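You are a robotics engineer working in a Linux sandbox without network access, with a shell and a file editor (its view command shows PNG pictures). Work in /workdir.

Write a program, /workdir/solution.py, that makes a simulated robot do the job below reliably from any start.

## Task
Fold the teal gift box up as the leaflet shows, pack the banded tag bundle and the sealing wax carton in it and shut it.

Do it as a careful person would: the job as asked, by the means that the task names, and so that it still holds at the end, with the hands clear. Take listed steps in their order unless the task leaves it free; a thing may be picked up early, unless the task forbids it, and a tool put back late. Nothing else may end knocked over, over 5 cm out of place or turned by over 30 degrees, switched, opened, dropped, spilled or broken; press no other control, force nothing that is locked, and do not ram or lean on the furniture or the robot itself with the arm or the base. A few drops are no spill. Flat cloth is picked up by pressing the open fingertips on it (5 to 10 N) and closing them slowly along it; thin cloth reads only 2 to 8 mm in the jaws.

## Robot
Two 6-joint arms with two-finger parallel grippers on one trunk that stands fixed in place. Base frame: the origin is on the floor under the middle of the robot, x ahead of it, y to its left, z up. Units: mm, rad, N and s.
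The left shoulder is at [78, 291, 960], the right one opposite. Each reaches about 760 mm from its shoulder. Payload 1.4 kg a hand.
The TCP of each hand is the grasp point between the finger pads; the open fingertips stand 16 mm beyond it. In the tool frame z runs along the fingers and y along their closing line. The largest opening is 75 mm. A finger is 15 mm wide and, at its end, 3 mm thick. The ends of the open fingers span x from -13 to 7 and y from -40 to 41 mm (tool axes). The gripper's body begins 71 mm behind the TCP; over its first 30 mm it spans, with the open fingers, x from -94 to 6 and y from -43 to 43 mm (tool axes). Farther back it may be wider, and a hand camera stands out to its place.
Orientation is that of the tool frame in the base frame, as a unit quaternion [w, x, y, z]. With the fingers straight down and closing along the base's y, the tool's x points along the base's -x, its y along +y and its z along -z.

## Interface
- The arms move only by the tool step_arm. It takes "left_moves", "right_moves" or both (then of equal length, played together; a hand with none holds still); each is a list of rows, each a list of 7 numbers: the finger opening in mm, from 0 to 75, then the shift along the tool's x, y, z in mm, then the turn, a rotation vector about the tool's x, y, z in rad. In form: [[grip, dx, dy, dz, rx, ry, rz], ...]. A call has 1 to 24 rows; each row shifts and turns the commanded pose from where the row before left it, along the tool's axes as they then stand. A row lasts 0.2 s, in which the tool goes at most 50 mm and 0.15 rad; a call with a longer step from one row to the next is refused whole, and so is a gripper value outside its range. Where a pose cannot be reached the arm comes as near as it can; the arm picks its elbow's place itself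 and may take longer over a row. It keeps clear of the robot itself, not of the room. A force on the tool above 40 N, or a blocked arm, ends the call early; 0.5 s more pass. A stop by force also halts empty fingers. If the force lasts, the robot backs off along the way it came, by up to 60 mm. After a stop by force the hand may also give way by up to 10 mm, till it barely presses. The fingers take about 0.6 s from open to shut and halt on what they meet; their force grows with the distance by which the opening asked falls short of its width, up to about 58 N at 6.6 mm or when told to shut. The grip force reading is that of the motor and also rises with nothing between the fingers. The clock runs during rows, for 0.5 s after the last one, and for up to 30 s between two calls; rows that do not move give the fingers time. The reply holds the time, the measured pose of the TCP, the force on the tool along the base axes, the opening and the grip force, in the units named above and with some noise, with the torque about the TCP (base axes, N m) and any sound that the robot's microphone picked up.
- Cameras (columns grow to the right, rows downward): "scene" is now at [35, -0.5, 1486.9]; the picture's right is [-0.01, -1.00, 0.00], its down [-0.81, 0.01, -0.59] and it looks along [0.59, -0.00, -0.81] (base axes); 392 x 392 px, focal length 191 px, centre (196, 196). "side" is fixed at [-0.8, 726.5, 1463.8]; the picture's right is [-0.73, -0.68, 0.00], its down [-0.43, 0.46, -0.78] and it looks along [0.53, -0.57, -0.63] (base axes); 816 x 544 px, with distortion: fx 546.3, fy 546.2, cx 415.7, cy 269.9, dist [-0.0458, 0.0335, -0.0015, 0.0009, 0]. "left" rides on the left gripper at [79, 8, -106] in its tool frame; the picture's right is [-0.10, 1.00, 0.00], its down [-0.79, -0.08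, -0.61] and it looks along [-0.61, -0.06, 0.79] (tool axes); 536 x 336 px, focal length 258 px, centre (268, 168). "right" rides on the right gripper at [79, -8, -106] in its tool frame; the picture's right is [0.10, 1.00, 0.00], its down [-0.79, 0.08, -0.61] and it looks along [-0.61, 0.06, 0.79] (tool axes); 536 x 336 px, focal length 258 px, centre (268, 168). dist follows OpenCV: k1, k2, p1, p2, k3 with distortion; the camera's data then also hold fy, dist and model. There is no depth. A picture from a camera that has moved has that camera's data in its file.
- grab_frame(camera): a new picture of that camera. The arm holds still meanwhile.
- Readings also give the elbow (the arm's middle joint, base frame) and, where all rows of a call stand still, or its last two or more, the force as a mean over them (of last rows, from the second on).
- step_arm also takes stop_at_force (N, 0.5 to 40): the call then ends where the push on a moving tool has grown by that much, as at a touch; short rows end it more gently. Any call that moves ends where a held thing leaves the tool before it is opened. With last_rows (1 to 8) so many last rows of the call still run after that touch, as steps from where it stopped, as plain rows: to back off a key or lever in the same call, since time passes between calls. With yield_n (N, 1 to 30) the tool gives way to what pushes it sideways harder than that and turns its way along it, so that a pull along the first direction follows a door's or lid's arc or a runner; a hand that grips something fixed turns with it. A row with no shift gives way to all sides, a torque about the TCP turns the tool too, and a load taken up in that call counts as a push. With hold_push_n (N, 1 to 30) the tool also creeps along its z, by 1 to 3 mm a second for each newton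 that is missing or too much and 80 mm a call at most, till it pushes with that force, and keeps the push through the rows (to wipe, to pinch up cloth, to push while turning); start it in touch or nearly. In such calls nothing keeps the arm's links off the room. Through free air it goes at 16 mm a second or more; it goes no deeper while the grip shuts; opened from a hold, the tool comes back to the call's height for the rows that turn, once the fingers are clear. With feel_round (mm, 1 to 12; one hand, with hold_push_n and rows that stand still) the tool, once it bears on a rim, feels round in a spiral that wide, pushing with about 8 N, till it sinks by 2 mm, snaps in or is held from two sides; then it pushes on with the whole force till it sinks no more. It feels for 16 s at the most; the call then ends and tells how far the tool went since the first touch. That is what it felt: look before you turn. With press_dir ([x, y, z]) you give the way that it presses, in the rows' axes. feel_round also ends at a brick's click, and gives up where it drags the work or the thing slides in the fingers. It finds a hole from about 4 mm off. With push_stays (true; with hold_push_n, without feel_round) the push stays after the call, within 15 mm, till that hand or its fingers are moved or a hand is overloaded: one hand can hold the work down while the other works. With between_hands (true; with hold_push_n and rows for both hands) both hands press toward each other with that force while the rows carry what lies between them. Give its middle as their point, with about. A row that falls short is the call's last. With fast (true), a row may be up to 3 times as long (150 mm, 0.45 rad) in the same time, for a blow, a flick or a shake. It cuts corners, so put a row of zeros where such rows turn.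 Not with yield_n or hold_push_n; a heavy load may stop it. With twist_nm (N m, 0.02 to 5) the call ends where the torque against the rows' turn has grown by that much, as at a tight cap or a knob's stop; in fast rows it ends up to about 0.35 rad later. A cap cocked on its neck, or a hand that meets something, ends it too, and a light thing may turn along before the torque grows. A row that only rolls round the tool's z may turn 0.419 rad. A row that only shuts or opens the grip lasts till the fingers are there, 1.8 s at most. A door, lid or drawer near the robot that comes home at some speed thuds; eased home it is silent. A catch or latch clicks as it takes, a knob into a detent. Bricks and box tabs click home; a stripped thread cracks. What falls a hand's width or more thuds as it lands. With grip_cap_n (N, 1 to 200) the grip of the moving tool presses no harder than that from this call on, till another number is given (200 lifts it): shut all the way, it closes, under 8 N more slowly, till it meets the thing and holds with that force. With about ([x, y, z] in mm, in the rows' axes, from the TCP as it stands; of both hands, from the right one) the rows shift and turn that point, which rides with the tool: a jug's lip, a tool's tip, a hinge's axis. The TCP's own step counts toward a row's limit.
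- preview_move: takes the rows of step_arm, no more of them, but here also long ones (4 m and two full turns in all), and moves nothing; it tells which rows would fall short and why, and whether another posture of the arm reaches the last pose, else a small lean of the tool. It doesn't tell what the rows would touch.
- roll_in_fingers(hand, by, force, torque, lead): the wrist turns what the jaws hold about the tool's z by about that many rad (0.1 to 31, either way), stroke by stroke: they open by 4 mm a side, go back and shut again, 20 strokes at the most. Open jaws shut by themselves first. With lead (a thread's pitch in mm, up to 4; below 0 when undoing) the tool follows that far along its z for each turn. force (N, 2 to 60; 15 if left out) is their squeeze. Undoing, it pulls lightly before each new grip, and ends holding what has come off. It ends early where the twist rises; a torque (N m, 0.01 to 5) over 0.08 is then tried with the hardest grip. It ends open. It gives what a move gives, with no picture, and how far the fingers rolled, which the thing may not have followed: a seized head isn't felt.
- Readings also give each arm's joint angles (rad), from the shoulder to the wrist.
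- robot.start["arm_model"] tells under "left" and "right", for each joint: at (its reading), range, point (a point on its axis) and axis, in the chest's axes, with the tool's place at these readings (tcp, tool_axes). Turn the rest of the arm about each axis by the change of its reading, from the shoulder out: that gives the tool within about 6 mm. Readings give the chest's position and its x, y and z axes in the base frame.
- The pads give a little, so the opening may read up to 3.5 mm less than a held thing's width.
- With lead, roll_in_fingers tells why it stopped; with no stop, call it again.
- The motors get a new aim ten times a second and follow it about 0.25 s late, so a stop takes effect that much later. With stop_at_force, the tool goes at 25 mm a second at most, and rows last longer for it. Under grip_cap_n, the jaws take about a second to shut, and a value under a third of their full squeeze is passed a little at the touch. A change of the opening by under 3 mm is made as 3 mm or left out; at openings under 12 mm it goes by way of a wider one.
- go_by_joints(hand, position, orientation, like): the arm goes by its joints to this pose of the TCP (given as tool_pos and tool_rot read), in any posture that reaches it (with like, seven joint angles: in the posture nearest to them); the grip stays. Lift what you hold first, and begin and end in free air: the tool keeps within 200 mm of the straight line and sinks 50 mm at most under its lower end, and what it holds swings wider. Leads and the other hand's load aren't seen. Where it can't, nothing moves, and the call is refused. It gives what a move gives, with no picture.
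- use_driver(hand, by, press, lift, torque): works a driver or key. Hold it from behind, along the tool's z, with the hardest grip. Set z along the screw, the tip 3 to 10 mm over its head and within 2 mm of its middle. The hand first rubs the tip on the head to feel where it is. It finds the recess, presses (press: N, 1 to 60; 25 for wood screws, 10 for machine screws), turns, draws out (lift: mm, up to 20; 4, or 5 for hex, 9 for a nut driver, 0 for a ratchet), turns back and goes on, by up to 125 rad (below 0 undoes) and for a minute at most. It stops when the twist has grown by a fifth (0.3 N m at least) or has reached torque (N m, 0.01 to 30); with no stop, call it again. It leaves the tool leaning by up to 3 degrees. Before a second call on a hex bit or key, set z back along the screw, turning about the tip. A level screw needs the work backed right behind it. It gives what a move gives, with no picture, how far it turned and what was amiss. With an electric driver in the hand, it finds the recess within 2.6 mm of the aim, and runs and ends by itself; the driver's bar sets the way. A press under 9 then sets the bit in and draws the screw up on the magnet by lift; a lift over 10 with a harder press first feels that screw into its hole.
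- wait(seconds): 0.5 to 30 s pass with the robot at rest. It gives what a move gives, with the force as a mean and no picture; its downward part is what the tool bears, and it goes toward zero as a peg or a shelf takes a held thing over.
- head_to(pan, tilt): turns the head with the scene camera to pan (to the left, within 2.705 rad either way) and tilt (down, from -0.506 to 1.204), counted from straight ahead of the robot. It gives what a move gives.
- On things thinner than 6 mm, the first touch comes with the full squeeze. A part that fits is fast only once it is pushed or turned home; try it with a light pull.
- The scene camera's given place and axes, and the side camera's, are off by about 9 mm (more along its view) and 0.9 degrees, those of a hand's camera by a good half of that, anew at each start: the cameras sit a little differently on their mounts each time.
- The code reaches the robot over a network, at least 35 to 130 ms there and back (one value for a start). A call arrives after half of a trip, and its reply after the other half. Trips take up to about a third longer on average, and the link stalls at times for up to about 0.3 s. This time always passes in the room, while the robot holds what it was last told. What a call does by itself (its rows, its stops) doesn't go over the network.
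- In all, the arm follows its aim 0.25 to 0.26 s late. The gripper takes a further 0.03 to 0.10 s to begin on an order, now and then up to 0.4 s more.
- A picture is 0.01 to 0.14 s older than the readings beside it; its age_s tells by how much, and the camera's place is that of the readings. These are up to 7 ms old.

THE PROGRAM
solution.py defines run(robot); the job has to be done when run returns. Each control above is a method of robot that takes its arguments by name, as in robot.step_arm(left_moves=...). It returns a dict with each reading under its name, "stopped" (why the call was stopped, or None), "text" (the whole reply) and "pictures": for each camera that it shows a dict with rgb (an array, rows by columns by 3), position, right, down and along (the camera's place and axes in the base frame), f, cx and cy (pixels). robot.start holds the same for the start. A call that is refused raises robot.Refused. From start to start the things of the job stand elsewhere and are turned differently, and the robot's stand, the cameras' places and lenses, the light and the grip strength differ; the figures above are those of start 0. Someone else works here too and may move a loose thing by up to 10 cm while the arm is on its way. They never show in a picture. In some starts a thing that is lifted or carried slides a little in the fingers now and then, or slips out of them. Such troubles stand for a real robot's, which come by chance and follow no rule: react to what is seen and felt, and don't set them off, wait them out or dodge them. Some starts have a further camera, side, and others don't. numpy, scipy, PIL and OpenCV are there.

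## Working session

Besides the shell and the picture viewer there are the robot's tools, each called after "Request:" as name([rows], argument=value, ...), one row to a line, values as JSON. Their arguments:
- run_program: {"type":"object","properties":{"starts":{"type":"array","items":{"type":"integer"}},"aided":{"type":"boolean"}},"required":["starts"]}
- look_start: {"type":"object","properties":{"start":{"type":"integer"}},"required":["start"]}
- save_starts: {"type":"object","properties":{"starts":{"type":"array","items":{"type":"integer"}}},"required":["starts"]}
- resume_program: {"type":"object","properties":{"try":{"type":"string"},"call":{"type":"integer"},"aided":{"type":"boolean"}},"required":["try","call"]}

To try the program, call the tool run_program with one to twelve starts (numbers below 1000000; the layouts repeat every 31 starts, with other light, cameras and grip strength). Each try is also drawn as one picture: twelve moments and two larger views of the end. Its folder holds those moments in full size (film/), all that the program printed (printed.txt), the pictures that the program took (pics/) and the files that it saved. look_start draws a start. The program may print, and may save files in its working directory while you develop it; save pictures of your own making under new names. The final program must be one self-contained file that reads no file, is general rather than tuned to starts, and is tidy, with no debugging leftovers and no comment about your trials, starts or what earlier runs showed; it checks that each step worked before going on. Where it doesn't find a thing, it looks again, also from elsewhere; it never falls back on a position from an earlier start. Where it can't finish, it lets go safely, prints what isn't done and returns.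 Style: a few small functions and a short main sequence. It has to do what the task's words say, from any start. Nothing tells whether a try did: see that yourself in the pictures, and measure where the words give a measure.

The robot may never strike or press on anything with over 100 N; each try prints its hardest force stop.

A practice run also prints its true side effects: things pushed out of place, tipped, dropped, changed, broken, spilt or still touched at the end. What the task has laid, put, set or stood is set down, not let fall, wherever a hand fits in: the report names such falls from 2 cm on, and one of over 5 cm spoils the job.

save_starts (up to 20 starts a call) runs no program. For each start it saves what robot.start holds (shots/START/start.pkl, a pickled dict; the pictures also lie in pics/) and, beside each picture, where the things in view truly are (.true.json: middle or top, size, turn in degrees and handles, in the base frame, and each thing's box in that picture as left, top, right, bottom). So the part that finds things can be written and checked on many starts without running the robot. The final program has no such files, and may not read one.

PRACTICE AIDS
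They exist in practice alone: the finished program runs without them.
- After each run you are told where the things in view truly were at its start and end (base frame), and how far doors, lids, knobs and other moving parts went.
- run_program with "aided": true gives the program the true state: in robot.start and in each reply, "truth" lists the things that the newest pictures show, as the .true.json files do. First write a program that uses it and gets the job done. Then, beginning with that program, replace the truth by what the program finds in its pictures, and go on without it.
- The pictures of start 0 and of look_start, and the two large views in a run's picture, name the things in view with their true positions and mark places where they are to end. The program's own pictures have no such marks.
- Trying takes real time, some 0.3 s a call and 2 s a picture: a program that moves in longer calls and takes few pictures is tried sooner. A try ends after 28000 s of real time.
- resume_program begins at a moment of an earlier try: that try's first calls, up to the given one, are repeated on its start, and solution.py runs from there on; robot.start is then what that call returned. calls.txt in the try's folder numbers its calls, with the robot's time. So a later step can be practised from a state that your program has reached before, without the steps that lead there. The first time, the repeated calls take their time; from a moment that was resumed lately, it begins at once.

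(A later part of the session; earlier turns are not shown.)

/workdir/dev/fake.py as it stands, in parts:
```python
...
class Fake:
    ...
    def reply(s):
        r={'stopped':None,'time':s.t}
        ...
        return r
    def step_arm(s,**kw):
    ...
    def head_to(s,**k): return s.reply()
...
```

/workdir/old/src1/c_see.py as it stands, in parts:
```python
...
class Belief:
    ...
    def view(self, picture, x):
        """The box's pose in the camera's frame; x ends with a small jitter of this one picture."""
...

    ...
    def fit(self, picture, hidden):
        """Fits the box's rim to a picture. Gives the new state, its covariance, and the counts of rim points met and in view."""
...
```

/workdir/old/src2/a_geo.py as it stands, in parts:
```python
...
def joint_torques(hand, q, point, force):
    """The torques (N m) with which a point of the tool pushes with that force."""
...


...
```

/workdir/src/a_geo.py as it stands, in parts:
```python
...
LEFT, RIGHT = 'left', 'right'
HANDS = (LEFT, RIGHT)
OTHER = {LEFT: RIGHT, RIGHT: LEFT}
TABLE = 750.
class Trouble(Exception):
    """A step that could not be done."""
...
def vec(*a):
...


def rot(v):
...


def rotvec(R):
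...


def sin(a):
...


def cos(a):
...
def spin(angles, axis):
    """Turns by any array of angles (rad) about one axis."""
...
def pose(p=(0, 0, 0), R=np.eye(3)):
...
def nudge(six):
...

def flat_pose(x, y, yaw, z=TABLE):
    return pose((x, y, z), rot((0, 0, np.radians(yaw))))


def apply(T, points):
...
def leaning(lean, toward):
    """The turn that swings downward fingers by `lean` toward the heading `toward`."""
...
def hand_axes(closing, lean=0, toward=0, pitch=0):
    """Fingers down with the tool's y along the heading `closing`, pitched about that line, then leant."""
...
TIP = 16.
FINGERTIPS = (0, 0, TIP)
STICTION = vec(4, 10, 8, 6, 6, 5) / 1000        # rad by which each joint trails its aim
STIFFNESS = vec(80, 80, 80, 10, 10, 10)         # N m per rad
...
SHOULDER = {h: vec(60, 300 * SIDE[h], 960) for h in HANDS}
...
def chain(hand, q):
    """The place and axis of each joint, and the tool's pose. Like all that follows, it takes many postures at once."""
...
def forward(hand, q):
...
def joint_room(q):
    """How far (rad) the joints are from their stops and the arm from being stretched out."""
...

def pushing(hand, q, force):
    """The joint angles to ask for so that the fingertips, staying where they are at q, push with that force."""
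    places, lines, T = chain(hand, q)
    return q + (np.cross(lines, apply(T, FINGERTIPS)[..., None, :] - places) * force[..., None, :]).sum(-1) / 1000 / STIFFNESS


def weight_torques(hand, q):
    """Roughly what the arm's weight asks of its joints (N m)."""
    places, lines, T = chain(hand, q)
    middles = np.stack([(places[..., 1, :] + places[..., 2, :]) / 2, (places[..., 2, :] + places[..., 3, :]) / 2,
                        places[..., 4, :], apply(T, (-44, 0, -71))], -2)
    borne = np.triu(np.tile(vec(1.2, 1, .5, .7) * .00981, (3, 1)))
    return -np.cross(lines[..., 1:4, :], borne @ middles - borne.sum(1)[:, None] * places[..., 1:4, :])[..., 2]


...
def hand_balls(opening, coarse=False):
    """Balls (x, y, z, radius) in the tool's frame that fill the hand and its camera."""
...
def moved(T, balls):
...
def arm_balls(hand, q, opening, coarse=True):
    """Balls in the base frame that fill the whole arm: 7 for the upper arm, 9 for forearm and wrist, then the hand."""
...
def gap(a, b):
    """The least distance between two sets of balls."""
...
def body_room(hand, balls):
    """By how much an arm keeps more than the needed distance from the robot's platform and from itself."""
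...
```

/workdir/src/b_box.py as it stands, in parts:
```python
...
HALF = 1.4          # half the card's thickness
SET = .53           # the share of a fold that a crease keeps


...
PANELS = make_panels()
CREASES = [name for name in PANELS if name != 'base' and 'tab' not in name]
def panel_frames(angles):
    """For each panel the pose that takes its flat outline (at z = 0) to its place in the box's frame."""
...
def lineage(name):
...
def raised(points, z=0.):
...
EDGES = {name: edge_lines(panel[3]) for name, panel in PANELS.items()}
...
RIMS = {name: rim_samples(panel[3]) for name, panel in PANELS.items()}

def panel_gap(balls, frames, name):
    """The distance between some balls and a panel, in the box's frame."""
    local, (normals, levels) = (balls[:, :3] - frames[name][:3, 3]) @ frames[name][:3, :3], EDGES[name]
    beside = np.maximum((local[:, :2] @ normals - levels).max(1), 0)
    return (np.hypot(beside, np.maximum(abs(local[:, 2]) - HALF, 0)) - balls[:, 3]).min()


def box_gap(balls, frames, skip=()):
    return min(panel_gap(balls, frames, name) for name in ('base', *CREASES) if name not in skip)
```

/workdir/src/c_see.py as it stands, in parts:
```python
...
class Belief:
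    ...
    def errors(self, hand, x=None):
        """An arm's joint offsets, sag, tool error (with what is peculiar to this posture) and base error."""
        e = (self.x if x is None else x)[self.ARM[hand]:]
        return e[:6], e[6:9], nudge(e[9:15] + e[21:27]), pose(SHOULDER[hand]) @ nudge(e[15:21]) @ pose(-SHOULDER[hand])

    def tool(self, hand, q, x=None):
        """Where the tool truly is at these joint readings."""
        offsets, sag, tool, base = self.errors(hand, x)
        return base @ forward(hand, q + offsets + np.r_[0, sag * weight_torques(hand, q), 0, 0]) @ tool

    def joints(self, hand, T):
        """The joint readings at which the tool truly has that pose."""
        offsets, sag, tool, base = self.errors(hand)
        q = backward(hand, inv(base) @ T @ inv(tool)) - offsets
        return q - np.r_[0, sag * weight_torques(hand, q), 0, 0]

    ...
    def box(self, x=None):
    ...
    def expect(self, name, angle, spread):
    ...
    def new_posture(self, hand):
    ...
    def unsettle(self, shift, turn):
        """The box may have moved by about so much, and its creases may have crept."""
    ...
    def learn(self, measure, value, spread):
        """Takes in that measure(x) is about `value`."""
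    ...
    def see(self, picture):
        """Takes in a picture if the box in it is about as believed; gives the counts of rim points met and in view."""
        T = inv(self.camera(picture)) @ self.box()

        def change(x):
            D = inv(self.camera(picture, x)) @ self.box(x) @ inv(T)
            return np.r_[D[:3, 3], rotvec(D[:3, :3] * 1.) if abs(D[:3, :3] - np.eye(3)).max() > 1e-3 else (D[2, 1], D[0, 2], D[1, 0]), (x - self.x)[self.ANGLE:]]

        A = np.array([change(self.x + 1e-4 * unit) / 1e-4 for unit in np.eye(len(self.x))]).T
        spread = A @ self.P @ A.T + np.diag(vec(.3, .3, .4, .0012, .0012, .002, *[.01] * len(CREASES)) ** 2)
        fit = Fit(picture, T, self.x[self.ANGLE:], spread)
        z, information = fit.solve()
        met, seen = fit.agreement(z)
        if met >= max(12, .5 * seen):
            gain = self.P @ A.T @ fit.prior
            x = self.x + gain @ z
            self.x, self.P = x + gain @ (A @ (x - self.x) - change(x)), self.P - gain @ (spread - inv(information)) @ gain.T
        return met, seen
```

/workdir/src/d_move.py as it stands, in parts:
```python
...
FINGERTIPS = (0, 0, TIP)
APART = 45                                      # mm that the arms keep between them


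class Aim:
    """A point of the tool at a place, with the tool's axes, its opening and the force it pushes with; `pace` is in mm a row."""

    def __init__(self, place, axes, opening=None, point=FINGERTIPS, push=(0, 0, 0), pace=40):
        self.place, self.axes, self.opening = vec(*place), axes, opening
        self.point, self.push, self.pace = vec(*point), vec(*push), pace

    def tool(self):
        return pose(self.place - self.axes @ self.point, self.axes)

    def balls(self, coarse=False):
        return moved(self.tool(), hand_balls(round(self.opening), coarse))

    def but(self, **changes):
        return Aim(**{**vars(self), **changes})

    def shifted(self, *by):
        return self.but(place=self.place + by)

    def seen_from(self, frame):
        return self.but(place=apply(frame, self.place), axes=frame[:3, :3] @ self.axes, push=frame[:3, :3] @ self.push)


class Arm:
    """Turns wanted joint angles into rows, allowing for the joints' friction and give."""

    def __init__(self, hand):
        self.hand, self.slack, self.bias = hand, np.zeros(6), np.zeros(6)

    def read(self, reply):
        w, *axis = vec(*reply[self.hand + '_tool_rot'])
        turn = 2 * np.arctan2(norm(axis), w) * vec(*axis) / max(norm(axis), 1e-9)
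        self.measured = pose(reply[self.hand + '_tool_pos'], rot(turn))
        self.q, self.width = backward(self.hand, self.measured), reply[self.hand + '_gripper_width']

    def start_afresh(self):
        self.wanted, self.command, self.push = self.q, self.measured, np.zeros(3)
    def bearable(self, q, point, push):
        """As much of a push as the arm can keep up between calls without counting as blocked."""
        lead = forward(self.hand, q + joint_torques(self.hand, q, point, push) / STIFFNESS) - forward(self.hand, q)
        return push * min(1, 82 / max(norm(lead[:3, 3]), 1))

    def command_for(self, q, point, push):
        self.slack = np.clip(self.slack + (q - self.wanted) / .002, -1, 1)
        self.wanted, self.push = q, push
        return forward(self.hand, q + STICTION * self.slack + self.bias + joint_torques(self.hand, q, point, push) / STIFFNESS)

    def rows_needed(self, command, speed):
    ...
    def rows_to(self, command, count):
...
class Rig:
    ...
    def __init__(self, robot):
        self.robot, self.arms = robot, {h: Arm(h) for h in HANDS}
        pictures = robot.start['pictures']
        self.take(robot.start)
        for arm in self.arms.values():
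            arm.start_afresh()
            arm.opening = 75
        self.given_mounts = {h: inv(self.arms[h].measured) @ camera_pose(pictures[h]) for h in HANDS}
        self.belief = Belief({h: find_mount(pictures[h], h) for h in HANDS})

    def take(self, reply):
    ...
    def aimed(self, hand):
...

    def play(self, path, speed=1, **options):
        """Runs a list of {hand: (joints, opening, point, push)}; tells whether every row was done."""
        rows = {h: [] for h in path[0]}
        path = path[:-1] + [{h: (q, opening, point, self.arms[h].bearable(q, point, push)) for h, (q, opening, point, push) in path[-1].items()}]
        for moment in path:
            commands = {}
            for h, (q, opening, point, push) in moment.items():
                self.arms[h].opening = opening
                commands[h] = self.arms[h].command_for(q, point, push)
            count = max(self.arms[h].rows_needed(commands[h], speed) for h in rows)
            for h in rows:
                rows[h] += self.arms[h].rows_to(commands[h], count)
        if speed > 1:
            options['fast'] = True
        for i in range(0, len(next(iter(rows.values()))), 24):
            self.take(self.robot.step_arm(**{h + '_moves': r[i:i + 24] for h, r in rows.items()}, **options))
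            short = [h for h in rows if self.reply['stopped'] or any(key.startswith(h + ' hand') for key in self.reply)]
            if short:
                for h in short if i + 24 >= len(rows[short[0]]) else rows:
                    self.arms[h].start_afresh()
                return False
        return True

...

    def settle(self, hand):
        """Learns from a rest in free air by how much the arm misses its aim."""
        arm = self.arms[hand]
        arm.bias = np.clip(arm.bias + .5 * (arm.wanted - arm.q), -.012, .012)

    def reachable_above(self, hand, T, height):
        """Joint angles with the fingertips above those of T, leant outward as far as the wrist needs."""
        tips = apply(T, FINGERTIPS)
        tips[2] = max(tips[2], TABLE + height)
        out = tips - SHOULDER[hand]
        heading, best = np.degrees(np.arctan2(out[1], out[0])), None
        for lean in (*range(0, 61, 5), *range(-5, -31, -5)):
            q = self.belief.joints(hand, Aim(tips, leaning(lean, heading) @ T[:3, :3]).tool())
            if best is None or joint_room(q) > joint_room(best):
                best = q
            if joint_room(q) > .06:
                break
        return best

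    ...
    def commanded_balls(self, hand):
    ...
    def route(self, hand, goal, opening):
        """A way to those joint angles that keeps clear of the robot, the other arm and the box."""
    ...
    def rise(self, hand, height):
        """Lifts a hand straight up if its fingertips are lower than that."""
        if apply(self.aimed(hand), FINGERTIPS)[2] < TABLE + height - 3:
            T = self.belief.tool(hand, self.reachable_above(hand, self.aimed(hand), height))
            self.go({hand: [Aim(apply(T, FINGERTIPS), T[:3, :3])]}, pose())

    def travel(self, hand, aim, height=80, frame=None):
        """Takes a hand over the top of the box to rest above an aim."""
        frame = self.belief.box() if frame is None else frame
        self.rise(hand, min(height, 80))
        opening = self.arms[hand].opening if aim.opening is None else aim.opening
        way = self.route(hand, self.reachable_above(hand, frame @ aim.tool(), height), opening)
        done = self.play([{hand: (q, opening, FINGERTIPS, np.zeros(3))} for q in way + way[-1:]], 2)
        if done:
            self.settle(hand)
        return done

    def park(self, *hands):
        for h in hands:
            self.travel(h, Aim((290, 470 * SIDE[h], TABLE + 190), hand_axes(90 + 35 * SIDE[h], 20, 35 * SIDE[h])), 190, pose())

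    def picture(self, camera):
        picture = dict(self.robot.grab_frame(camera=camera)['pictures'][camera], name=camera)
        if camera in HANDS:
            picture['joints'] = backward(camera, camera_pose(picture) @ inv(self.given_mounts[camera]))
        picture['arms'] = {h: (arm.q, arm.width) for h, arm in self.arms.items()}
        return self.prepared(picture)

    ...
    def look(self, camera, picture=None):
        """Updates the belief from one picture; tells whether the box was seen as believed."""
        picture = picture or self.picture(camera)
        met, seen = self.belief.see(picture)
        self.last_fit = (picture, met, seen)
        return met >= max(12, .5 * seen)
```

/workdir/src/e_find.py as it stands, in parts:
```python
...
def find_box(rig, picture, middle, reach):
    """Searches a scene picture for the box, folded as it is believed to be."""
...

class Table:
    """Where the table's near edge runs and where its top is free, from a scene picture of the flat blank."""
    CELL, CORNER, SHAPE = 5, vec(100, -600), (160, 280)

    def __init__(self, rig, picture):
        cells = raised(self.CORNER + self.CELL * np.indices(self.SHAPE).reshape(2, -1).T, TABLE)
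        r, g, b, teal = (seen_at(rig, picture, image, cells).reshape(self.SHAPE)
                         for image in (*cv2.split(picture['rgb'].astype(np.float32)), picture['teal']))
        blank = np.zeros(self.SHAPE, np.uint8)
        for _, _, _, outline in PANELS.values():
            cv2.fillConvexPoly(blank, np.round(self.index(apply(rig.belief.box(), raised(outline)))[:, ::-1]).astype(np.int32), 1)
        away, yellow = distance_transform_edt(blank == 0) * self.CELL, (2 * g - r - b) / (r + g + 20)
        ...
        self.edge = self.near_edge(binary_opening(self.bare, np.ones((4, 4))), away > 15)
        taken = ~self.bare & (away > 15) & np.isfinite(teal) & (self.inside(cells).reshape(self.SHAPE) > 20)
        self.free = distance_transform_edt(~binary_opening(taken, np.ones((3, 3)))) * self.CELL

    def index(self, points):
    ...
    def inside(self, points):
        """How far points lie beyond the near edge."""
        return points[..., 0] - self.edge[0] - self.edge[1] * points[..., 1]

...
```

```bash
cd /workdir; python3 - <<'E'
s=open('src/a_geo.py').read()
a=s.index('def pushing('); b=s.index('def weight_torques')
s=s[:a]+'''def turned(T, vectors):
    return (T[..., :3, :3] @ np.asarray(vectors, float)[..., None])[..., 0]


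def pushing(hand, q, point, force):
    """The joint angles to ask for so that a point of the tool, staying where it is at q, pushes with that force."""
    places, lines, T = chain(hand, q)
    levers = (turned(T, point) + T[..., :3, 3])[..., None, :] - places
    return q + (np.cross(lines, levers) * force[..., None, :]).sum(-1) / 1000 / STIFFNESS


'''+s[b:]
s=s.replace('''def flat_pose(x, y, yaw, z=TABLE):
    return pose((x, y, z), rot((0, 0, np.radians(yaw))))''','''def flat_pose(x, y, yaw, z=TABLE):
    return pose(np.stack(np.broadcast_arrays(x, y, z), -1), spin(np.radians(yaw), (0, 0, 1)))''')
open('src/a_geo.py','w').write(s)

s=open('src/b_box.py').read()
a=s.index('def panel_gap(')
s=s[:a]+'''def panel_gap(balls, frames, name):
    """The distance between some balls and a panel, in the box's frame."""
    local, (normals, levels) = (balls[..., :3] - frames[name][:3, 3]) @ frames[name][:3, :3], EDGES[name]
    beside = np.maximum((local[..., :2] @ normals - levels).max(-1), 0)
    return (np.hypot(beside, np.maximum(abs(local[..., 2]) - HALF, 0)) - balls[..., 3]).min(-1)


def box_gap(balls, frames, skip=()):
    return np.min([panel_gap(balls, frames, name) for name in ('base', *CREASES) if name not in skip], 0)
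'''
s=s.replace("SET = .53           # the share of a fold that a crease keeps\n","SET = .55           # the share of a fold that a crease keeps\n")
open('src/b_box.py','w').write(s)

s=open('src/c_see.py').read()
s=s.replace('''        return base @ forward(hand, q + offsets + np.r_[0, sag * weight_torques(hand, q), 0, 0]) @ tool''','''        return base @ forward(hand, q + offsets + weight_torques(hand, q) @ sag) @ tool''')
s=s.replace('''        return q - np.r_[0, sag * weight_torques(hand, q), 0, 0]''','''        return q - weight_torques(hand, q) @ sag''')
s=s.replace('''        return e[:6], e[6:9], nudge(''','''        sag = np.eye(3, 6, 1) * e[6:9, None]
        return e[:6], sag, nudge(''')
open('src/c_see.py','w').write(s)

s=open('src/d_move.py').read()
a=s.index('STICTION ='); b=s.index('class Arm:')
s=s[:a]+'''APART = 45          # mm that the arms keep between them


class Aim:
    """A point of the tool at a place, with the tool's axes, its opening and the force it pushes with.

    `pace` is in mm a row. `order` is the opening to ask for where the jaws are to press on something.
    """

    def __init__(self, place, axes, opening, point=FINGERTIPS, push=(0, 0, 0), pace=40, order=None):
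        self.place, self.axes, self.opening, self.order = vec(*place), axes, opening, order
        self.point, self.push, self.pace = vec(*point), vec(*push), pace

    def tool(self):
        return pose(self.place - self.axes @ self.point, self.axes)

    def balls(self, coarse=False):
        return moved(self.tool(), hand_balls(round(self.opening), coarse))

    def but(self, **changes):
        return Aim(**{**vars(self), **changes})

    def shifted(self, *by):
        return self.but(place=self.place + by)

    def eased(self, *by):
        """The same without a push, and perhaps shifted."""
        return self.but(place=self.place + (by or 0), push=(0, 0, 0), pace=30)

    def seen_from(self, frame):
        return self.but(place=apply(frame, self.place), axes=frame[:3, :3] @ self.axes, push=frame[:3, :3] @ self.push)


def still(aim, rows):
    """Keeps an aim up for some rows, stirring a little against the joints' friction."""
    return [aim.shifted(0, 0, .3 * (i % 2)) for i in range(rows)]


'''+s[b:]
s=s.replace("lead = forward(self.hand, q + joint_torques(self.hand, q, point, push) / STIFFNESS) - forward(self.hand, q)","lead = forward(self.hand, pushing(self.hand, q, point, push)) - forward(self.hand, q)")
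s=s.replace("return forward(self.hand, q + STICTION * self.slack + self.bias + joint_torques(self.hand, q, point, push) / STIFFNESS)","return forward(self.hand, pushing(self.hand, q, point, push) + STICTION * self.slack + self.bias)")
a=s.index('    def play('); b=s.index('    def settle(')
s=s[:a]+'''    def send(self, rows, options):
        """Runs rows; tells whether all were done."""
        total = len(next(iter(rows.values())))
        for i in range(0, total, 24):
            self.take(self.robot.step_arm(**{h + '_moves': r[i:i + 24] for h, r in rows.items()}, **options))
            self.heard += str(self.reply.get('heard') or '')
            short = [h for h in rows if self.reply['stopped'] or any(key.startswith(h + ' hand') for key in self.reply)]
            if short:
                for h in short if i + 24 >= total else rows:
                    self.arms[h].start_afresh()
                return False
        return True

    def play(self, path, **options):
        """Runs a list of {hand: (joints, opening, point, push)}; tells whether all of it was done."""
        rows = {h: [] for h in path[0]}
        for i, moment in enumerate(path):
            pause, commands = i == len(path) - 1 or max(map(len, rows.values())) > 21, {}
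            for h, (q, opening, point, push) in moment.items():
                arm = self.arms[h]
                arm.opening = np.clip(opening, 0, 75)
                commands[h] = arm.command_for(q, point, arm.bearable(q, point, push) if pause else push)
            count = max(self.arms[h].rows_needed(commands[h], 2 if options.get('fast') else 1) for h in rows)
            rows = {h: rows[h] + self.arms[h].rows_to(commands[h], count) for h in rows}
            if pause:
                if not self.send(rows, options):
                    return False
                rows = {h: [] for h in rows}
        return True

    def go(self, ways, frame=None, **options):
        """Takes each hand straight through its list of aims, both in step. Aims are in the box's frame unless another is given."""
        frame = self.belief.box() if frame is None else frame
        now, path = {h: (self.aimed(h), self.arms[h].push) for h in ways}, []
        for aims in zip(*ways.values()):
            legs, count = {}, 1
            for h, aim in zip(ways, aims):
                aim, (T, push) = aim.seen_from(frame), now[h]
                start, turn = apply(T, aim.point), rotvec(aim.axes @ T[:3, :3].T)
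                count = max(count, norm(aim.place - start) / aim.pace, norm(aim.tool()[:3, 3] - T[:3, 3]) / 40,
                            norm(turn) / min(.12, aim.pace / 250), norm(aim.push - push) / 6)
                legs[h], now[h] = (aim, start, T[:3, :3], turn, push), (aim.tool(), aim.push)
            for t in np.linspace(0, 1, int(np.ceil(count - 1e-3)) + 1)[1:]:
                path.append({h: (self.belief.joints(h, aim.but(place=start + t * (aim.place - start), axes=rot(t * turn) @ R).tool()),
                                 aim.opening if aim.order is None else aim.order, aim.point, push + t * (aim.push - push))
                             for h, (aim, start, R, turn, push) in legs.items()})
        return self.play(path, **options)

    def off_aim(self, hand, aim):
        """By how much the hand's point lies beyond an aim, in the box's frame."""
        return apply(inv(self.belief.box()) @ self.tool(hand), aim.point) - aim.place

    def touched(self, hand, height):
        """Takes in that a fingertip rests on something so high above the table."""
        arm = self.arms[hand]
        corners = [(x, side * (arm.width / 2 + thick), TIP) for x in (-8, 7) for side in (-1, 1) for thick in (0, 3)]

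        def lowest(x):
            return apply(self.belief.tool(hand, arm.q, x), corners)[:, 2].min() - TABLE
        if abs(lowest(self.belief.x) - height) < 12:
            self.belief.learn(lowest, height, 1)

'''+s[b:]
s=s.replace("q = self.belief.joints(hand, Aim(tips, leaning(lean, heading) @ T[:3, :3]).tool())","q = self.belief.joints(hand, Aim(tips, leaning(lean, heading) @ T[:3, :3], 0).tool())")
s=s.replace("self.go({hand: [Aim(apply(T, FINGERTIPS), T[:3, :3])]}, pose())","self.go({hand: [Aim(apply(T, FINGERTIPS), T[:3, :3], self.arms[hand].opening)]}, pose())")
a=s.index('    def travel('); b=s.index('    def picture(')
s=s[:a]+'''    def travel(self, hand, aim, height=80, frame=None):
        """Takes a hand over the top of the box to rest above an aim."""
        frame = self.belief.box() if frame is None else frame
        goal = self.reachable_above(hand, frame @ aim.tool(), height)
        self.belief.new_posture(hand)
        for _ in range(3):
            self.rise(hand, min(height, 80))
            way = self.route(hand, goal, aim.opening)
            if self.play([{hand: (q, aim.opening, FINGERTIPS, np.zeros(3))} for q in way + way[-1:]], fast=True):
                return self.settle(hand)
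            self.rise(hand, 130)
        raise Trouble(f'the {hand} arm cannot get through')

    def park(self, *hands):
        for h in hands:
            out = 50 if h == LEFT else -35
            aim = Aim(SHOULDER[h] + (290 * cos(out), 290 * sin(out), -20), hand_axes(90 + out, 20, out), 75)
            if norm(self.aimed(h)[:3, 3] - aim.tool()[:3, 3]) > 30:
                self.travel(h, aim, 190, pose())

'''+s[b:]
s=s.replace("        self.robot, self.arms = robot, {h: Arm(h) for h in HANDS}\n","        self.robot, self.arms, self.heard, self.table = robot, {h: Arm(h) for h in HANDS}, '', None\n")
s=s.replace('''        met, seen = self.belief.see(picture)
        self.last_fit = (picture, met, seen)
        return met >= max(12, .5 * seen)''','''        return self.belief.see(picture)''')
s=s.replace('''        picture = picture or self.picture(camera)
        return self.belief.see(picture)''','''        return self.belief.see(picture or self.picture(camera))''')
open('src/d_move.py','w').write(s)

s=open('src/c_see.py').read()
s=s.replace('''Takes in a picture if the box in it is about as believed; gives the counts of rim points met and in view.''','''Takes in a picture if the box in it is about as believed, and tells whether it was.''')
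s=s.replace('''        if met >= max(12, .5 * seen):
            gain = self.P @ A.T @ fit.prior
            x = self.x + gain @ z
            self.x, self.P = x + gain @ (A @ (x - self.x) - change(x)), self.P - gain @ (spread - inv(information)) @ gain.T
        return met, seen''','''        if met < max(12, .5 * seen):
            return False
        gain = self.P @ A.T @ fit.prior
        x = self.x + gain @ z
        self.x, self.P = x + gain @ (A @ (x - self.x) - change(x)), self.P - gain @ (spread - inv(information)) @ gain.T
        return True''')
open('src/c_see.py','w').write(s)

s=open('src/e_find.py').read()
s=s.replace("return points[..., 0] - self.edge[0] - self.edge[1] * points[..., 1]","return points[..., 0] - self.edge[0] - self.edge[1] * points[..., 1] - 8")
s=s.replace("(self.inside(cells).reshape(self.SHAPE) > 20)","(self.inside(cells).reshape(self.SHAPE) > 12)")
s=s.replace('''class Table:''','''def search(rig, middle, reach):
    """Takes both arms out of the way and finds the box with the scene camera; gives the picture."""
    rig.park(*HANDS)
    for pan, tilt in ((None, None), (.3, 1.), (-.1, .85)):
        if pan is not None:
            rig.take(rig.robot.head_to(pan=pan, tilt=tilt))
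        picture = rig.picture('scene')
        if find_box(rig, picture, middle, reach):
            return picture
    raise Trouble('the box cannot be found')


def sight(rig, hand, shift=3, turn=1.5):
    """Looks at the box, which may have moved a little. Tells whether that hand saw it; if not, it was found from afar."""
    for more in (1, 5):
        rig.belief.unsettle(shift * more, turn * more)
        if rig.look(hand):
            return True
    search(rig, rig.belief.place.copy(), (112, 112, 36))
    return False


class Table:''')
open('src/e_find.py','w').write(s)
E
cat > src/f_plan.py <<'E'


# ---------------------------------------------------------------- choosing how to do a thing

PITCHES, FLIPS = (range(-30, 31, 10), .002), ((0, 1), 0)
BULK = 22           # so many of a hand's balls belong to its body and camera


class Move:
    """The ways in which a hand could do one thing.

    build(**option) gives the aims, stage by stage, beginning with 'above'. Each choice is a pair: its values
    and their cost per unit. The fingers may meet the panels in `touches`; `folds` tells for some stages which
    creases stand otherwise by their end. A way's score is the arm's room to its limits (rad) less the costs.
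    """

    def __init__(self, rig, hands, build, touches=(), folds=(), **choices):
        self.rig, self.hands, self.build, self.holder = rig, hands, build, None
        self.options = [dict(zip(choices, values)) for values in product(*[values for values, _ in choices.values()])]
        built = [build(**option) for option in self.options]
        self.tools, self.points, self.pushes, balls = (
            np.array([[get(aims[-1]) for aims in stages.values()] for stages in built])
            for get in (Aim.tool, lambda aim: aim.point, lambda aim: aim.push, lambda aim: aim.balls(True)))
        clear = (balls[:, :, :BULK, 2] - balls[:, :, :BULK, 3]).min((1, 2))
        for k, stage in enumerate(built[0]):
            frames = panel_frames({**rig.belief.angles(), **dict(folds).get(stage, {})})
            clear = np.min([clear, box_gap(balls[:, k, :BULK], frames), box_gap(balls[:, k, BULK:], frames, touches)], 0)
        self.costs = .012 * np.maximum(6 - clear, 0) + [sum(norm(option[key]) * choices[key][1] for key in option) for option in self.options]

    def asked(self, hand, boxes):
        """The joint angles at the end of each stage, and those to ask for there."""
        q = self.rig.belief.joints(hand, boxes @ self.tools)
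        return q, pushing(hand, q, self.points, turned(boxes, self.pushes))

    def scores(self, hand, places):
        """For each place of the box, the score of each option."""
        boxes = flat_pose(*places.T)[:, None, None]
        (q, asked), tools = self.asked(hand, boxes), boxes @ self.tools
        tips = turned(tools, self.points) + tools[..., :3, 3]
        borne = np.where(self.pushes[..., 2] < -7, self.rig.table.inside(tips) / 200 - .025, 1)
        room = np.min([joint_room(q), joint_room(asked), borne], 0).min(-1)
        costs = self.costs + .0002 * np.maximum(norm((tips - SHOULDER[hand])[..., :2], axis=-1).max(-1) - 420, 0)
        hopeful = room > -.05
        room[hopeful] = np.minimum(room[hopeful], .05 + body_room(hand, arm_balls(hand, asked[hopeful], 75)).min(-1) / 200)
        return np.minimum(room, .14) - 4 * np.maximum(.04 - room, 0) - costs

    def fitness(self, places):
        return np.max([self.scores(hand, places).max(1) for hand in self.hands], 0)

    def ranked(self, hand, count):
        """The best options where the box is: their numbers, their scores and the space that the arm takes."""
        asked = self.asked(hand, self.rig.belief.box())[1]
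        scores = self.scores(hand, self.rig.belief.place[None])[0] - .01 * abs(asked[:, 0] - self.rig.arms[hand].q).max(-1)
        best = np.argsort(-scores)[:count]
        return best, scores[best], arm_balls(hand, asked[best], 60).reshape(len(best), -1, 4)

    def choose(self):
        """Settles on a hand and an option, and on an option for the holder that keeps clear of them."""
        found = []
        for hand in self.hands:
            others = self.holder.ranked(OTHER[hand], 60) if self.holder else None
            for number, score, space in zip(*self.ranked(hand, 8 if others else 1)):
                if not others:
                    found.append((score, hand, number, space))
                    continue
                scores = others[1] - .004 * np.maximum(APART + 12 - gap(others[2], space), 0)
                k = scores.argmax()
                found.append((min(score, scores[k]) + .2 * (score + scores[k]), hand, number, space, others[0][k], others[2][k]))
        self.score, self.hand, number, self.space, *held = max(found, key=lambda way: way[0])
        self.option = self.options[number]
        if held:
            self.holder.hand, self.holder.option, self.holder.space = OTHER[self.hand], self.holder.options[held[0]], held[1]

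    def rebuild(self):
        self.aims = self.build(**self.option)

    def do(self, *stages, brace=0, **options):
        """Runs some stages. The holder meets that share of their sideways push."""
        ways = {self.hand: [aim for stage in stages for aim in self.aims[stage]]}
        if brace:
            hold = self.holder.aims['hold'][-1]
            ways[self.holder.hand] = [hold.but(push=hold.push - brace * aim.push * (1, 1, 0)) for aim in ways[self.hand]]
        return self.rig.go(ways, **options)

    def come(self):
        """Brings the hand above its work; tells whether it had far to go."""
        rig, other = self.rig, OTHER[self.hand]
        self.rebuild()
        if gap(rig.commanded_balls(other), self.space) < APART + 4 and rig.arms[other].push[2] > -1:
            rig.park(other)
        above = self.aims['above'][0]
        far = abs(rig.belief.joints(self.hand, rig.belief.box() @ above.tool()) - rig.arms[self.hand].q).max() > .3
        if far:
            rig.travel(self.hand, above)
        return far

    def take_hold(self):
        if 'grip' in self.aims:
            self.do('above', 'down', grip_cap_n=200)
            self.do('grip', grip_cap_n=32)
            if not 1 < self.rig.arms[self.hand].width + 3.5 < 14:
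                self.let_go()
                return False
            return self.do('hold')
        return self.do('above', 'down', 'hold')

    def let_go(self):
        return self.do('free', grip_cap_n=200) or self.do('free')

    def begin(self, holder=None, choose=True):
        """Brings the hand above its work and the holder into touch, and makes the aims from a fresh look."""
        self.holder = holder
        for _ in range(4):
            if choose:
                self.choose()
            if self.come() or holder:
                self.do('above', grip_cap_n=200)
                if not sight(self.rig, self.hand, 2, 1):
                    continue
            if holder:
                holder.come()
                if not (holder.take_hold() and sight(self.rig, self.hand, 2, 1)):
                    continue
            return self.rebuild()
        raise Trouble('the hands do not get to the box')


def across(origin, heading, along, pitch, flip):
    """A maker of aims for jaws that close along x, which runs from `origin` toward `heading`.

    `tilt` swings the fingertips toward +x. `finger` is -1 or 1 for the tip on that side, 0 for the middle.
    """
    frame, s = flat_pose(*origin, heading, 0), -1 if flip else 1

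    def at(x, z, tilt, width, finger=0, push=(0, 0), pace=40, order=None):
        return Aim((x, along, z + 7.5 * abs(sin(pitch))), hand_axes(180 * flip, tilt, 0, pitch * s), width,
                   (0, finger * s * width / 2, TIP), (push[0], 0, push[1]), pace, order).seen_from(frame)
    return at


def touching(frames, name, spot, axes, width=0, point=FINGERTIPS, drop=0):
    """The aim at which a finger just touches a panel's outer face near a spot, and the way out from there."""
    back = np.maximum(-frames[name][:3, 2], (-1, -1, 1e-6))
    back /= norm(back)
    place = apply(frames[name], (*spot, 0))
    place[2] = max(place[2] - drop, 5)
    aim = Aim(place + 50 * back, axes, width, point)
    balls, out = aim.balls()[hand_balls(round(width))[:, 1] * point[1] >= 0], 50.
    for _ in range(25):
        free = panel_gap(balls, frames, name)
        if free < .2 or out < -15:
            break
        out, balls = out - free, balls - free * np.r_[back, 0]
    return aim.but(place=place + out * back), back


def press_move(rig, hands, spots, force, folds=(), height=3):
    """Shut fingers press on one of the spots, which are given best first."""
    def build(spot, roll, lean, toward):
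        heading = bearing + toward
        aim = Aim((*spots[spot], height + 1), hand_axes(heading + 90 + roll, lean, heading), 0, push=(0, 0, -force))
        return dict(above=[aim.eased(0, 0, 72)], down=[aim.eased(0, 0, 5)], hold=[aim], free=[aim.eased(0, 0, 4), aim.eased(0, 0, 72)])
    between = np.mean([apply(inv(rig.belief.box()), SHOULDER[hand]) for hand in hands], 0)
    bearing, wide = np.degrees(np.arctan2(-between[1], -between[0])), 40 * len(hands)
    return Move(rig, hands, build, ('base', 'back', 'lid'), [(stage, dict(folds)) for stage in ('down', 'hold')],
                spot=(range(len(spots)), .002), roll=((-60, 0, 60), 0), lean=((0, 15, 30, 45), .001), toward=(range(-wide, wide + 1, 40), 0))


def pinch_move(rig, hands, force, alongs, upright=False):
    """The jaws take a side wall, set it upright if asked to, and press it down."""
    def build(side, along, pitch, flip):
        at, angle = across((94 * side, 0), 90 - 90 * side, along * side, pitch, flip), rig.belief.angles()[SIDES[side]]
        x, tilt = 25 * cos(angle), 0 if upright else (angle - 90) / 2
        grip = at(0 if upright else x, 25, tilt, 3, order=0)
        return dict(above=[at(x, 75, tilt, 40)], down=[at(x, 25, tilt, 40, pace=25)], grip=[grip], hold=[grip.but(push=(0, 0, -force))],
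                    free=[grip, *[at(x, 25, tilt, 40)] * 2, at(x, 75, tilt, 40)])
    return Move(rig, hands, build, tuple(SIDES.values()), side=(standing(rig), 0), along=alongs, pitch=PITCHES, flip=FLIPS)


# ---------------------------------------------------------------- moving the box to where the arms reach

SIDES = {1: 'far', -1: 'near'}


def standing(rig):
    return [side for side, name in SIDES.items() if rig.belief.angles()[name] > 60]


def table_room(rig, places):
    """By how much (mm) the box would have more room at each place than it needs from other things and the table's edge."""
    frames, boxes = panel_frames(rig.belief.angles()), flat_pose(*places.T)
    shadow = [apply(frames[name], raised(rim[::4])) for name, rim in RIMS.items()]
    if rig.belief.angles()['front'] < 75:
        shadow.append(raised([(u, -190) for u in (-60, 0, 60)] + [(150, v) for v in (-130, -65, 0, 65, 130)]))
    inside = rig.table.inside(apply(boxes, raised([(-94, -87), (-94, 87), (0, 220)]))) + (15, 15, -35)
    return np.minimum(rig.table.room(apply(boxes, np.vstack(shadow))).min(1) - 12, inside.min(1))


def make_room(rig, needs, wishes=list, enough=.09):
    """Moves the box if the needed moves are hard where it lies, to where they, and the wished ones, are easier."""
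    here = rig.belief.place.copy()
    room = table_room(rig, here[None])[0]
    if room > -6 and min(move.fitness(here[None])[0] for move in needs) > enough:
        return
    shifts = product(range(-125, 126, 25), range(-180, 181, 30), range(-45, 46, 15) if standing(rig) else (0,))
    shifts = np.array(sorted(shifts, key=norm))
    fits = [table_room(rig, here + t * shifts) > min(room - 2, 0) * (t < 1) for t in (.33, .67, 1)]
    shifts = shifts[np.all(fits, 0) | ~shifts.any(1)]
    mover = (pinch_move(rig, HANDS, 0, ((0, -35, 35), .0003)) if standing(rig) else
             press_move(rig, (LEFT,), [(0, 40), (-40, 40), (0, 110)], 9))
    value, floor = np.full(len(shifts), .14), abs(shifts) @ (.00008, .00008, .0002)
    floor[0] = max(-room - 6, 0) * .01 - .02
    for move in needs:
        left = value - floor > value[0] - floor[0] - .2
        value[left] = np.minimum(value[left], move.fitness(here + shifts[left]))
    best = np.unique(np.r_[0, np.argsort(floor - value)[:60]])
    shifts, value = shifts[best], (value - floor)[best]
    ways = np.hstack([mover.scores(hand, here + shifts) for hand in mover.hands])
    ways = np.minimum(ways, ways[0])
    value[1:] += np.minimum(ways[1:].max(1), 0)
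    for move in wishes():
        value += .25 * np.clip(move.fitness(here + shifts), -.05, .1)
    if value.argmax():
        hand, number = divmod(ways[value.argmax()].argmax(), len(mover.options))
        mover.hand, mover.option = mover.hands[hand], mover.options[number]
        mover.space = np.vstack([arm_balls(mover.hand, mover.asked(mover.hand, flat_pose(*place))[1][number], 60).reshape(-1, 4)
                                 for place in (here, here + shifts[value.argmax()])])
        shift_box(rig, mover, here + shifts[value.argmax()])


def shift_box(rig, mover, goal):
    """Slides the box over the table, by a side wall or under a pressing finger."""
    belief, hand = rig.belief, mover.hand
    mover.begin(choose=False)
    if not mover.take_hold():
        return
    start, hold, before = belief.place.copy(), mover.aims['hold'][-1], rig.tool(hand)
    if 'grip' not in mover.aims:
        goal[2] = start[2]
    drag = np.r_[(goal - start)[:2], 0] / norm((goal - start)[:2] + 1e-6) * -.35 * hold.push[2]
    way = [hold.seen_from(flat_pose(*(start + t * (goal - start)))) for t in (.05, .25, .5, .75, 1)]
    rig.go({hand: [aim.but(push=aim.push + drag, pace=18) for aim in way] + way[-1:]}, pose())
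    D = rig.tool(hand) @ inv(before)
    belief.place[2] += np.degrees(np.arctan2(D[1, 0] - D[0, 1], D[0, 0] + D[1, 1])) * ('grip' in mover.aims)
    belief.place[:2] += (apply(rig.tool(hand), hold.point) - apply(belief.box(), hold.place))[:2]
    mover.let_go()
    sight(rig, hand, 7, 4)
E
cat > src/g_fold.py <<'E'


# ---------------------------------------------------------------- creasing panels with one hand

# The crease's middle, the heading outward, the panel's length, the angle to fold to, and the angle that has to stay.
FOLDS = {'far': ((94, 0), 0, 51.2, 150, 78), 'near': ((-94, 0), 180, 51.2, 150, 78),
         'top': ((0, -137.6), -90, 54.4, 108, 50), 'flap': ((0, 300.6), 90, 42.4, 110, 55),
         'far wing': ((89.6, 235), 0, 42.9, 168, 87), 'near wing': ((-89.6, 235), 180, 42.9, 168, 87)}


def bent(rig, name):
    """How far a panel stands up; the two creases at the top of the front wall count as one."""
    angles = rig.belief.angles()
    return angles[name] + (angles['inner'] if name == 'top' else 0)


def expect_bent(rig, name, angle, spread):
    if name == 'top':
        rig.belief.expect('inner', .38 * angle, .25 * spread)
    rig.belief.expect(name, (.62 if name == 'top' else 1) * angle, spread)


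def lift_aims(at, angle, length, goal, tilt, dip):
    """One finger pins the card inside the crease, the other clamps the panel's edge, and the hand tips about the first."""
    edge = length * cos(angle) + HALF * sin(angle)
    inset = min((67 if angle < 8 else 69) - edge, 30)
    width, wide = inset + edge, min(75, inset + edge + 8)
    order = inset * cos(tilt) + length * max(cos(goal - tilt), 0) + HALF

    def pinned(tilt, force, order=None, pace=40):
        return at(-inset, 2, tilt, width, -1, (0, -force), pace, order)
    return dict(above=[at(1 - inset, 70, 0, wide, -1)],
                land=[at(1 - inset, 12, dip / 2, wide, -1), at(-1 - inset, 2, dip / 2, wide, -1, (0, -6), 5), pinned(dip, 6), pinned(dip, 25)],
                grip=[pinned(dip, 25, order)],
                fold=[pinned(-2, 25, order), pinned(tilt, 25, order, 22), *still(pinned(tilt, 25, order), 3)],
                free=[pinned(tilt, 22, 75), pinned(tilt - 5, 12, 75), at(-inset, 7, tilt - 10, 75, -1), at(-inset - 4, 70, 5, 75, -1)])


def overfold_aims(at, angle, length, goal):
    """One finger pins the card far inside the crease; the other draws the standing panel over, its tip on an arc."""
    inset = min(52, 70 - length * cos(angle) - HALF * sin(angle))
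    arc = [(inset + .58 * inset * cos(a) + HALF * sin(a), .58 * inset * sin(a) - HALF * cos(a) - HALF) for a in np.linspace(58, goal, 9)]
    arc = [(np.degrees(np.arctan2(z, x)), min(np.hypot(x, z), 75)) for x, z in arc]
    way = [tuple(np.array((3, 75)) * (1 - t) + np.array(arc[0]) * t) for t in (.33, .67)] + arc

    def pinned(tilt, width, force, pace=40):
        return at(-inset, 2, tilt, width, -1, (0, -force), pace, width - 1.5 * (force > 20 and width < 72))
    return dict(above=[at(2 - inset, 70, 3, 75, -1)],
                land=[at(2 - inset, 11, 3, 75, -1), pinned(3, 75, 6, 5), pinned(3, 75, 24)],
                fold=[pinned(*step, 27, 15) for step in way[:7]],
                more=[pinned(*step, 27, 25) for step in way[7:]] + still(pinned(*way[-1], 27), 11),
                free=[pinned(*way[7], 18), pinned(*way[4], 10), pinned(15, 75, 4), at(-inset, 10, 10, 75, -1), at(-inset, 70, 5, 75, -1)])


def fold_move(rig, name, misses=0):
    origin, heading, length, goal, _ = FOLDS[name]
    lifting = bent(rig, name) < 36

    def build(along, pitch, flip, less=0):
        at, angle = across(origin, heading, along, pitch, flip), bent(rig, name)
        if lifting:
            return lift_aims(at, angle, length, goal, 44 - less, (-5, -7.5, -3.5)[misses % 3] if angle < 8 else -2)
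        return overfold_aims(at, angle, length, goal)
    slide = 35 if name in ('far', 'near', 'flap') else 15
    touches = [other for other in PANELS if name in lineage(other)] + [PANELS[name][0]]
    return Move(rig, HANDS if name == 'top' else (LEFT,), build, touches, along=((0, -slide, slide), .0004),
                pitch=PITCHES, flip=FLIPS, less=((0, 8, 15) if lifting else (0,), .002))


def fold(rig, name, wishes=list):
    """Folds a panel again and again till it stays far enough up."""
    goal, enough = FOLDS[name][3:]
    misses = 0
    for cycle in range(12):
        before = bent(rig, name)
        if before > enough - 1.5 * misses * (before > enough - 8):
            return
        move = fold_move(rig, name, misses)
        make_room(rig, [move], wishes, .02 if cycle else .05)
        move.begin()
        move.do('above', 'land', grip_cap_n=200)
        if 'grip' in move.aims:
            move.do('grip', grip_cap_n=13 if before < 8 else 19 if before < 28 else 28)
            done = move.do('fold', 'free', grip_cap_n=17 if before < 8 else 21 if before < 28 else 28)
            expect_bent(rig, name, 1.2 * before + 20, 15)
        else:
            done = move.do('fold', 'more', 'free', grip_cap_n=45)
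            expect_bent(rig, name, max(before, SET * goal), 12)
        if not done:
            rig.go({move.hand: [aim.eased() for aim in move.aims['free'][2:]]}, grip_cap_n=200)
        sight(rig, move.hand, 7, 2.5)
        misses += bent(rig, name) < before + 4
    if bent(rig, name) < enough - 8:
        raise Trouble(f'the {name} crease does not stay folded')


# ---------------------------------------------------------------- the ears

def ear_aims(frames, name, rest, steps, axes):
    """The back of one open finger swings the ear in; then the jaws squeeze it toward the side wall."""
    side = PANELS[name][0]
    s, outer = (1 if side == 'far' else -1), np.sign(axes[0, 1]) * (1 if side == 'far' else -1)
    spot, push, squeeze = (118 * s, 123.3 if 'back' in name else -123.3), [], []
    for angle in steps:
        aim, back = touching(frames[angle], name, spot, axes, 62, (0, -outer * 31, TIP))
        if not push:
            push.append(aim.shifted(*12 * back))
        if angle <= max(110, rest):
            push.append(aim.but(push=-back * 1.3 * np.clip(angle - rest, 0, .47 * angle) / 40, pace=15))
            continue
        for _ in range(2):
            finger = aim.balls()[BULK:][outer * hand_balls(round(aim.opening))[BULK:, 1] > 0]
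            width = np.clip(aim.opening - panel_gap(finger, frames[angle], side), 4, 62)
            aim = aim.but(opening=width, point=(0, -outer * width / 2, TIP), pace=15)
        squeeze.append(aim)
    return dict(above=[push[0].shifted(0, 0, 52)], down=push[:1], push=push[1:], squeeze=squeeze + still(squeeze[-1], 10),
                free=[aim.eased() for aim in (*squeeze[::-1], *push[:0:-1][:2])] + [push[-2].eased(0, 0, 55)])


def ear_move(rig, name):
    last = 160 if 'back' in name else 122

    @lru_cache(None)
    def swung(angles):
        rest = dict(angles)[name]
        steps = [rest] + [a for a in (25, 50, 70, 90, 110, 122, 135, 148) if rest + 5 < a < last - 4] + [last]
        return {a: panel_frames({**dict(angles), name: a}) for a in steps}, rest, steps

    def build(flip, lean, pitch):
        frames, rest, steps = swung(tuple(rig.belief.angles().items()))
        return ear_aims(frames, name, rest, steps, hand_axes(180 * flip, lean, 0, pitch))
    return Move(rig, HANDS, build, (name, PANELS[name][0]), flip=FLIPS, lean=((0, -10, 10, 20), .003), pitch=((0, -15, 15, -30, 30), .002))


def base_spots(u, v):
    """Spots on the base, those nearest to (u, v) first."""
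    return sorted(product((-45, 0, 45), (-40, 0, 45)), key=lambda spot: np.hypot(spot[0] - u, spot[1] - v))


def fold_ears(rig, wishes):
    for name in [name for name in CREASES if 'ear' in name]:
        enough, last = (84, 160) if 'back' in name else (52, 122)
        for attempt in range(4):
            if rig.belief.angles()[name] > enough - 2 * attempt:
                break
            move = ear_move(rig, name)
            make_room(rig, [move], wishes, .03)
            move.begin(press_move(rig, HANDS, base_spots(0, 0), 13))
            move.do('above', 'down', 'push', 'squeeze', grip_cap_n=14)
            move.let_go()
            rig.belief.expect(name, SET * last, 18)
            rig.belief.expect(PANELS[name][0], rig.belief.angles()[PANELS[name][0]], 3)
            move.holder.let_go()
            sight(rig, move.hand)
        if rig.belief.angles()[name] < enough - 10:
            raise Trouble(f'the {name} does not stay folded in')
E
```

```text
(no output)
```

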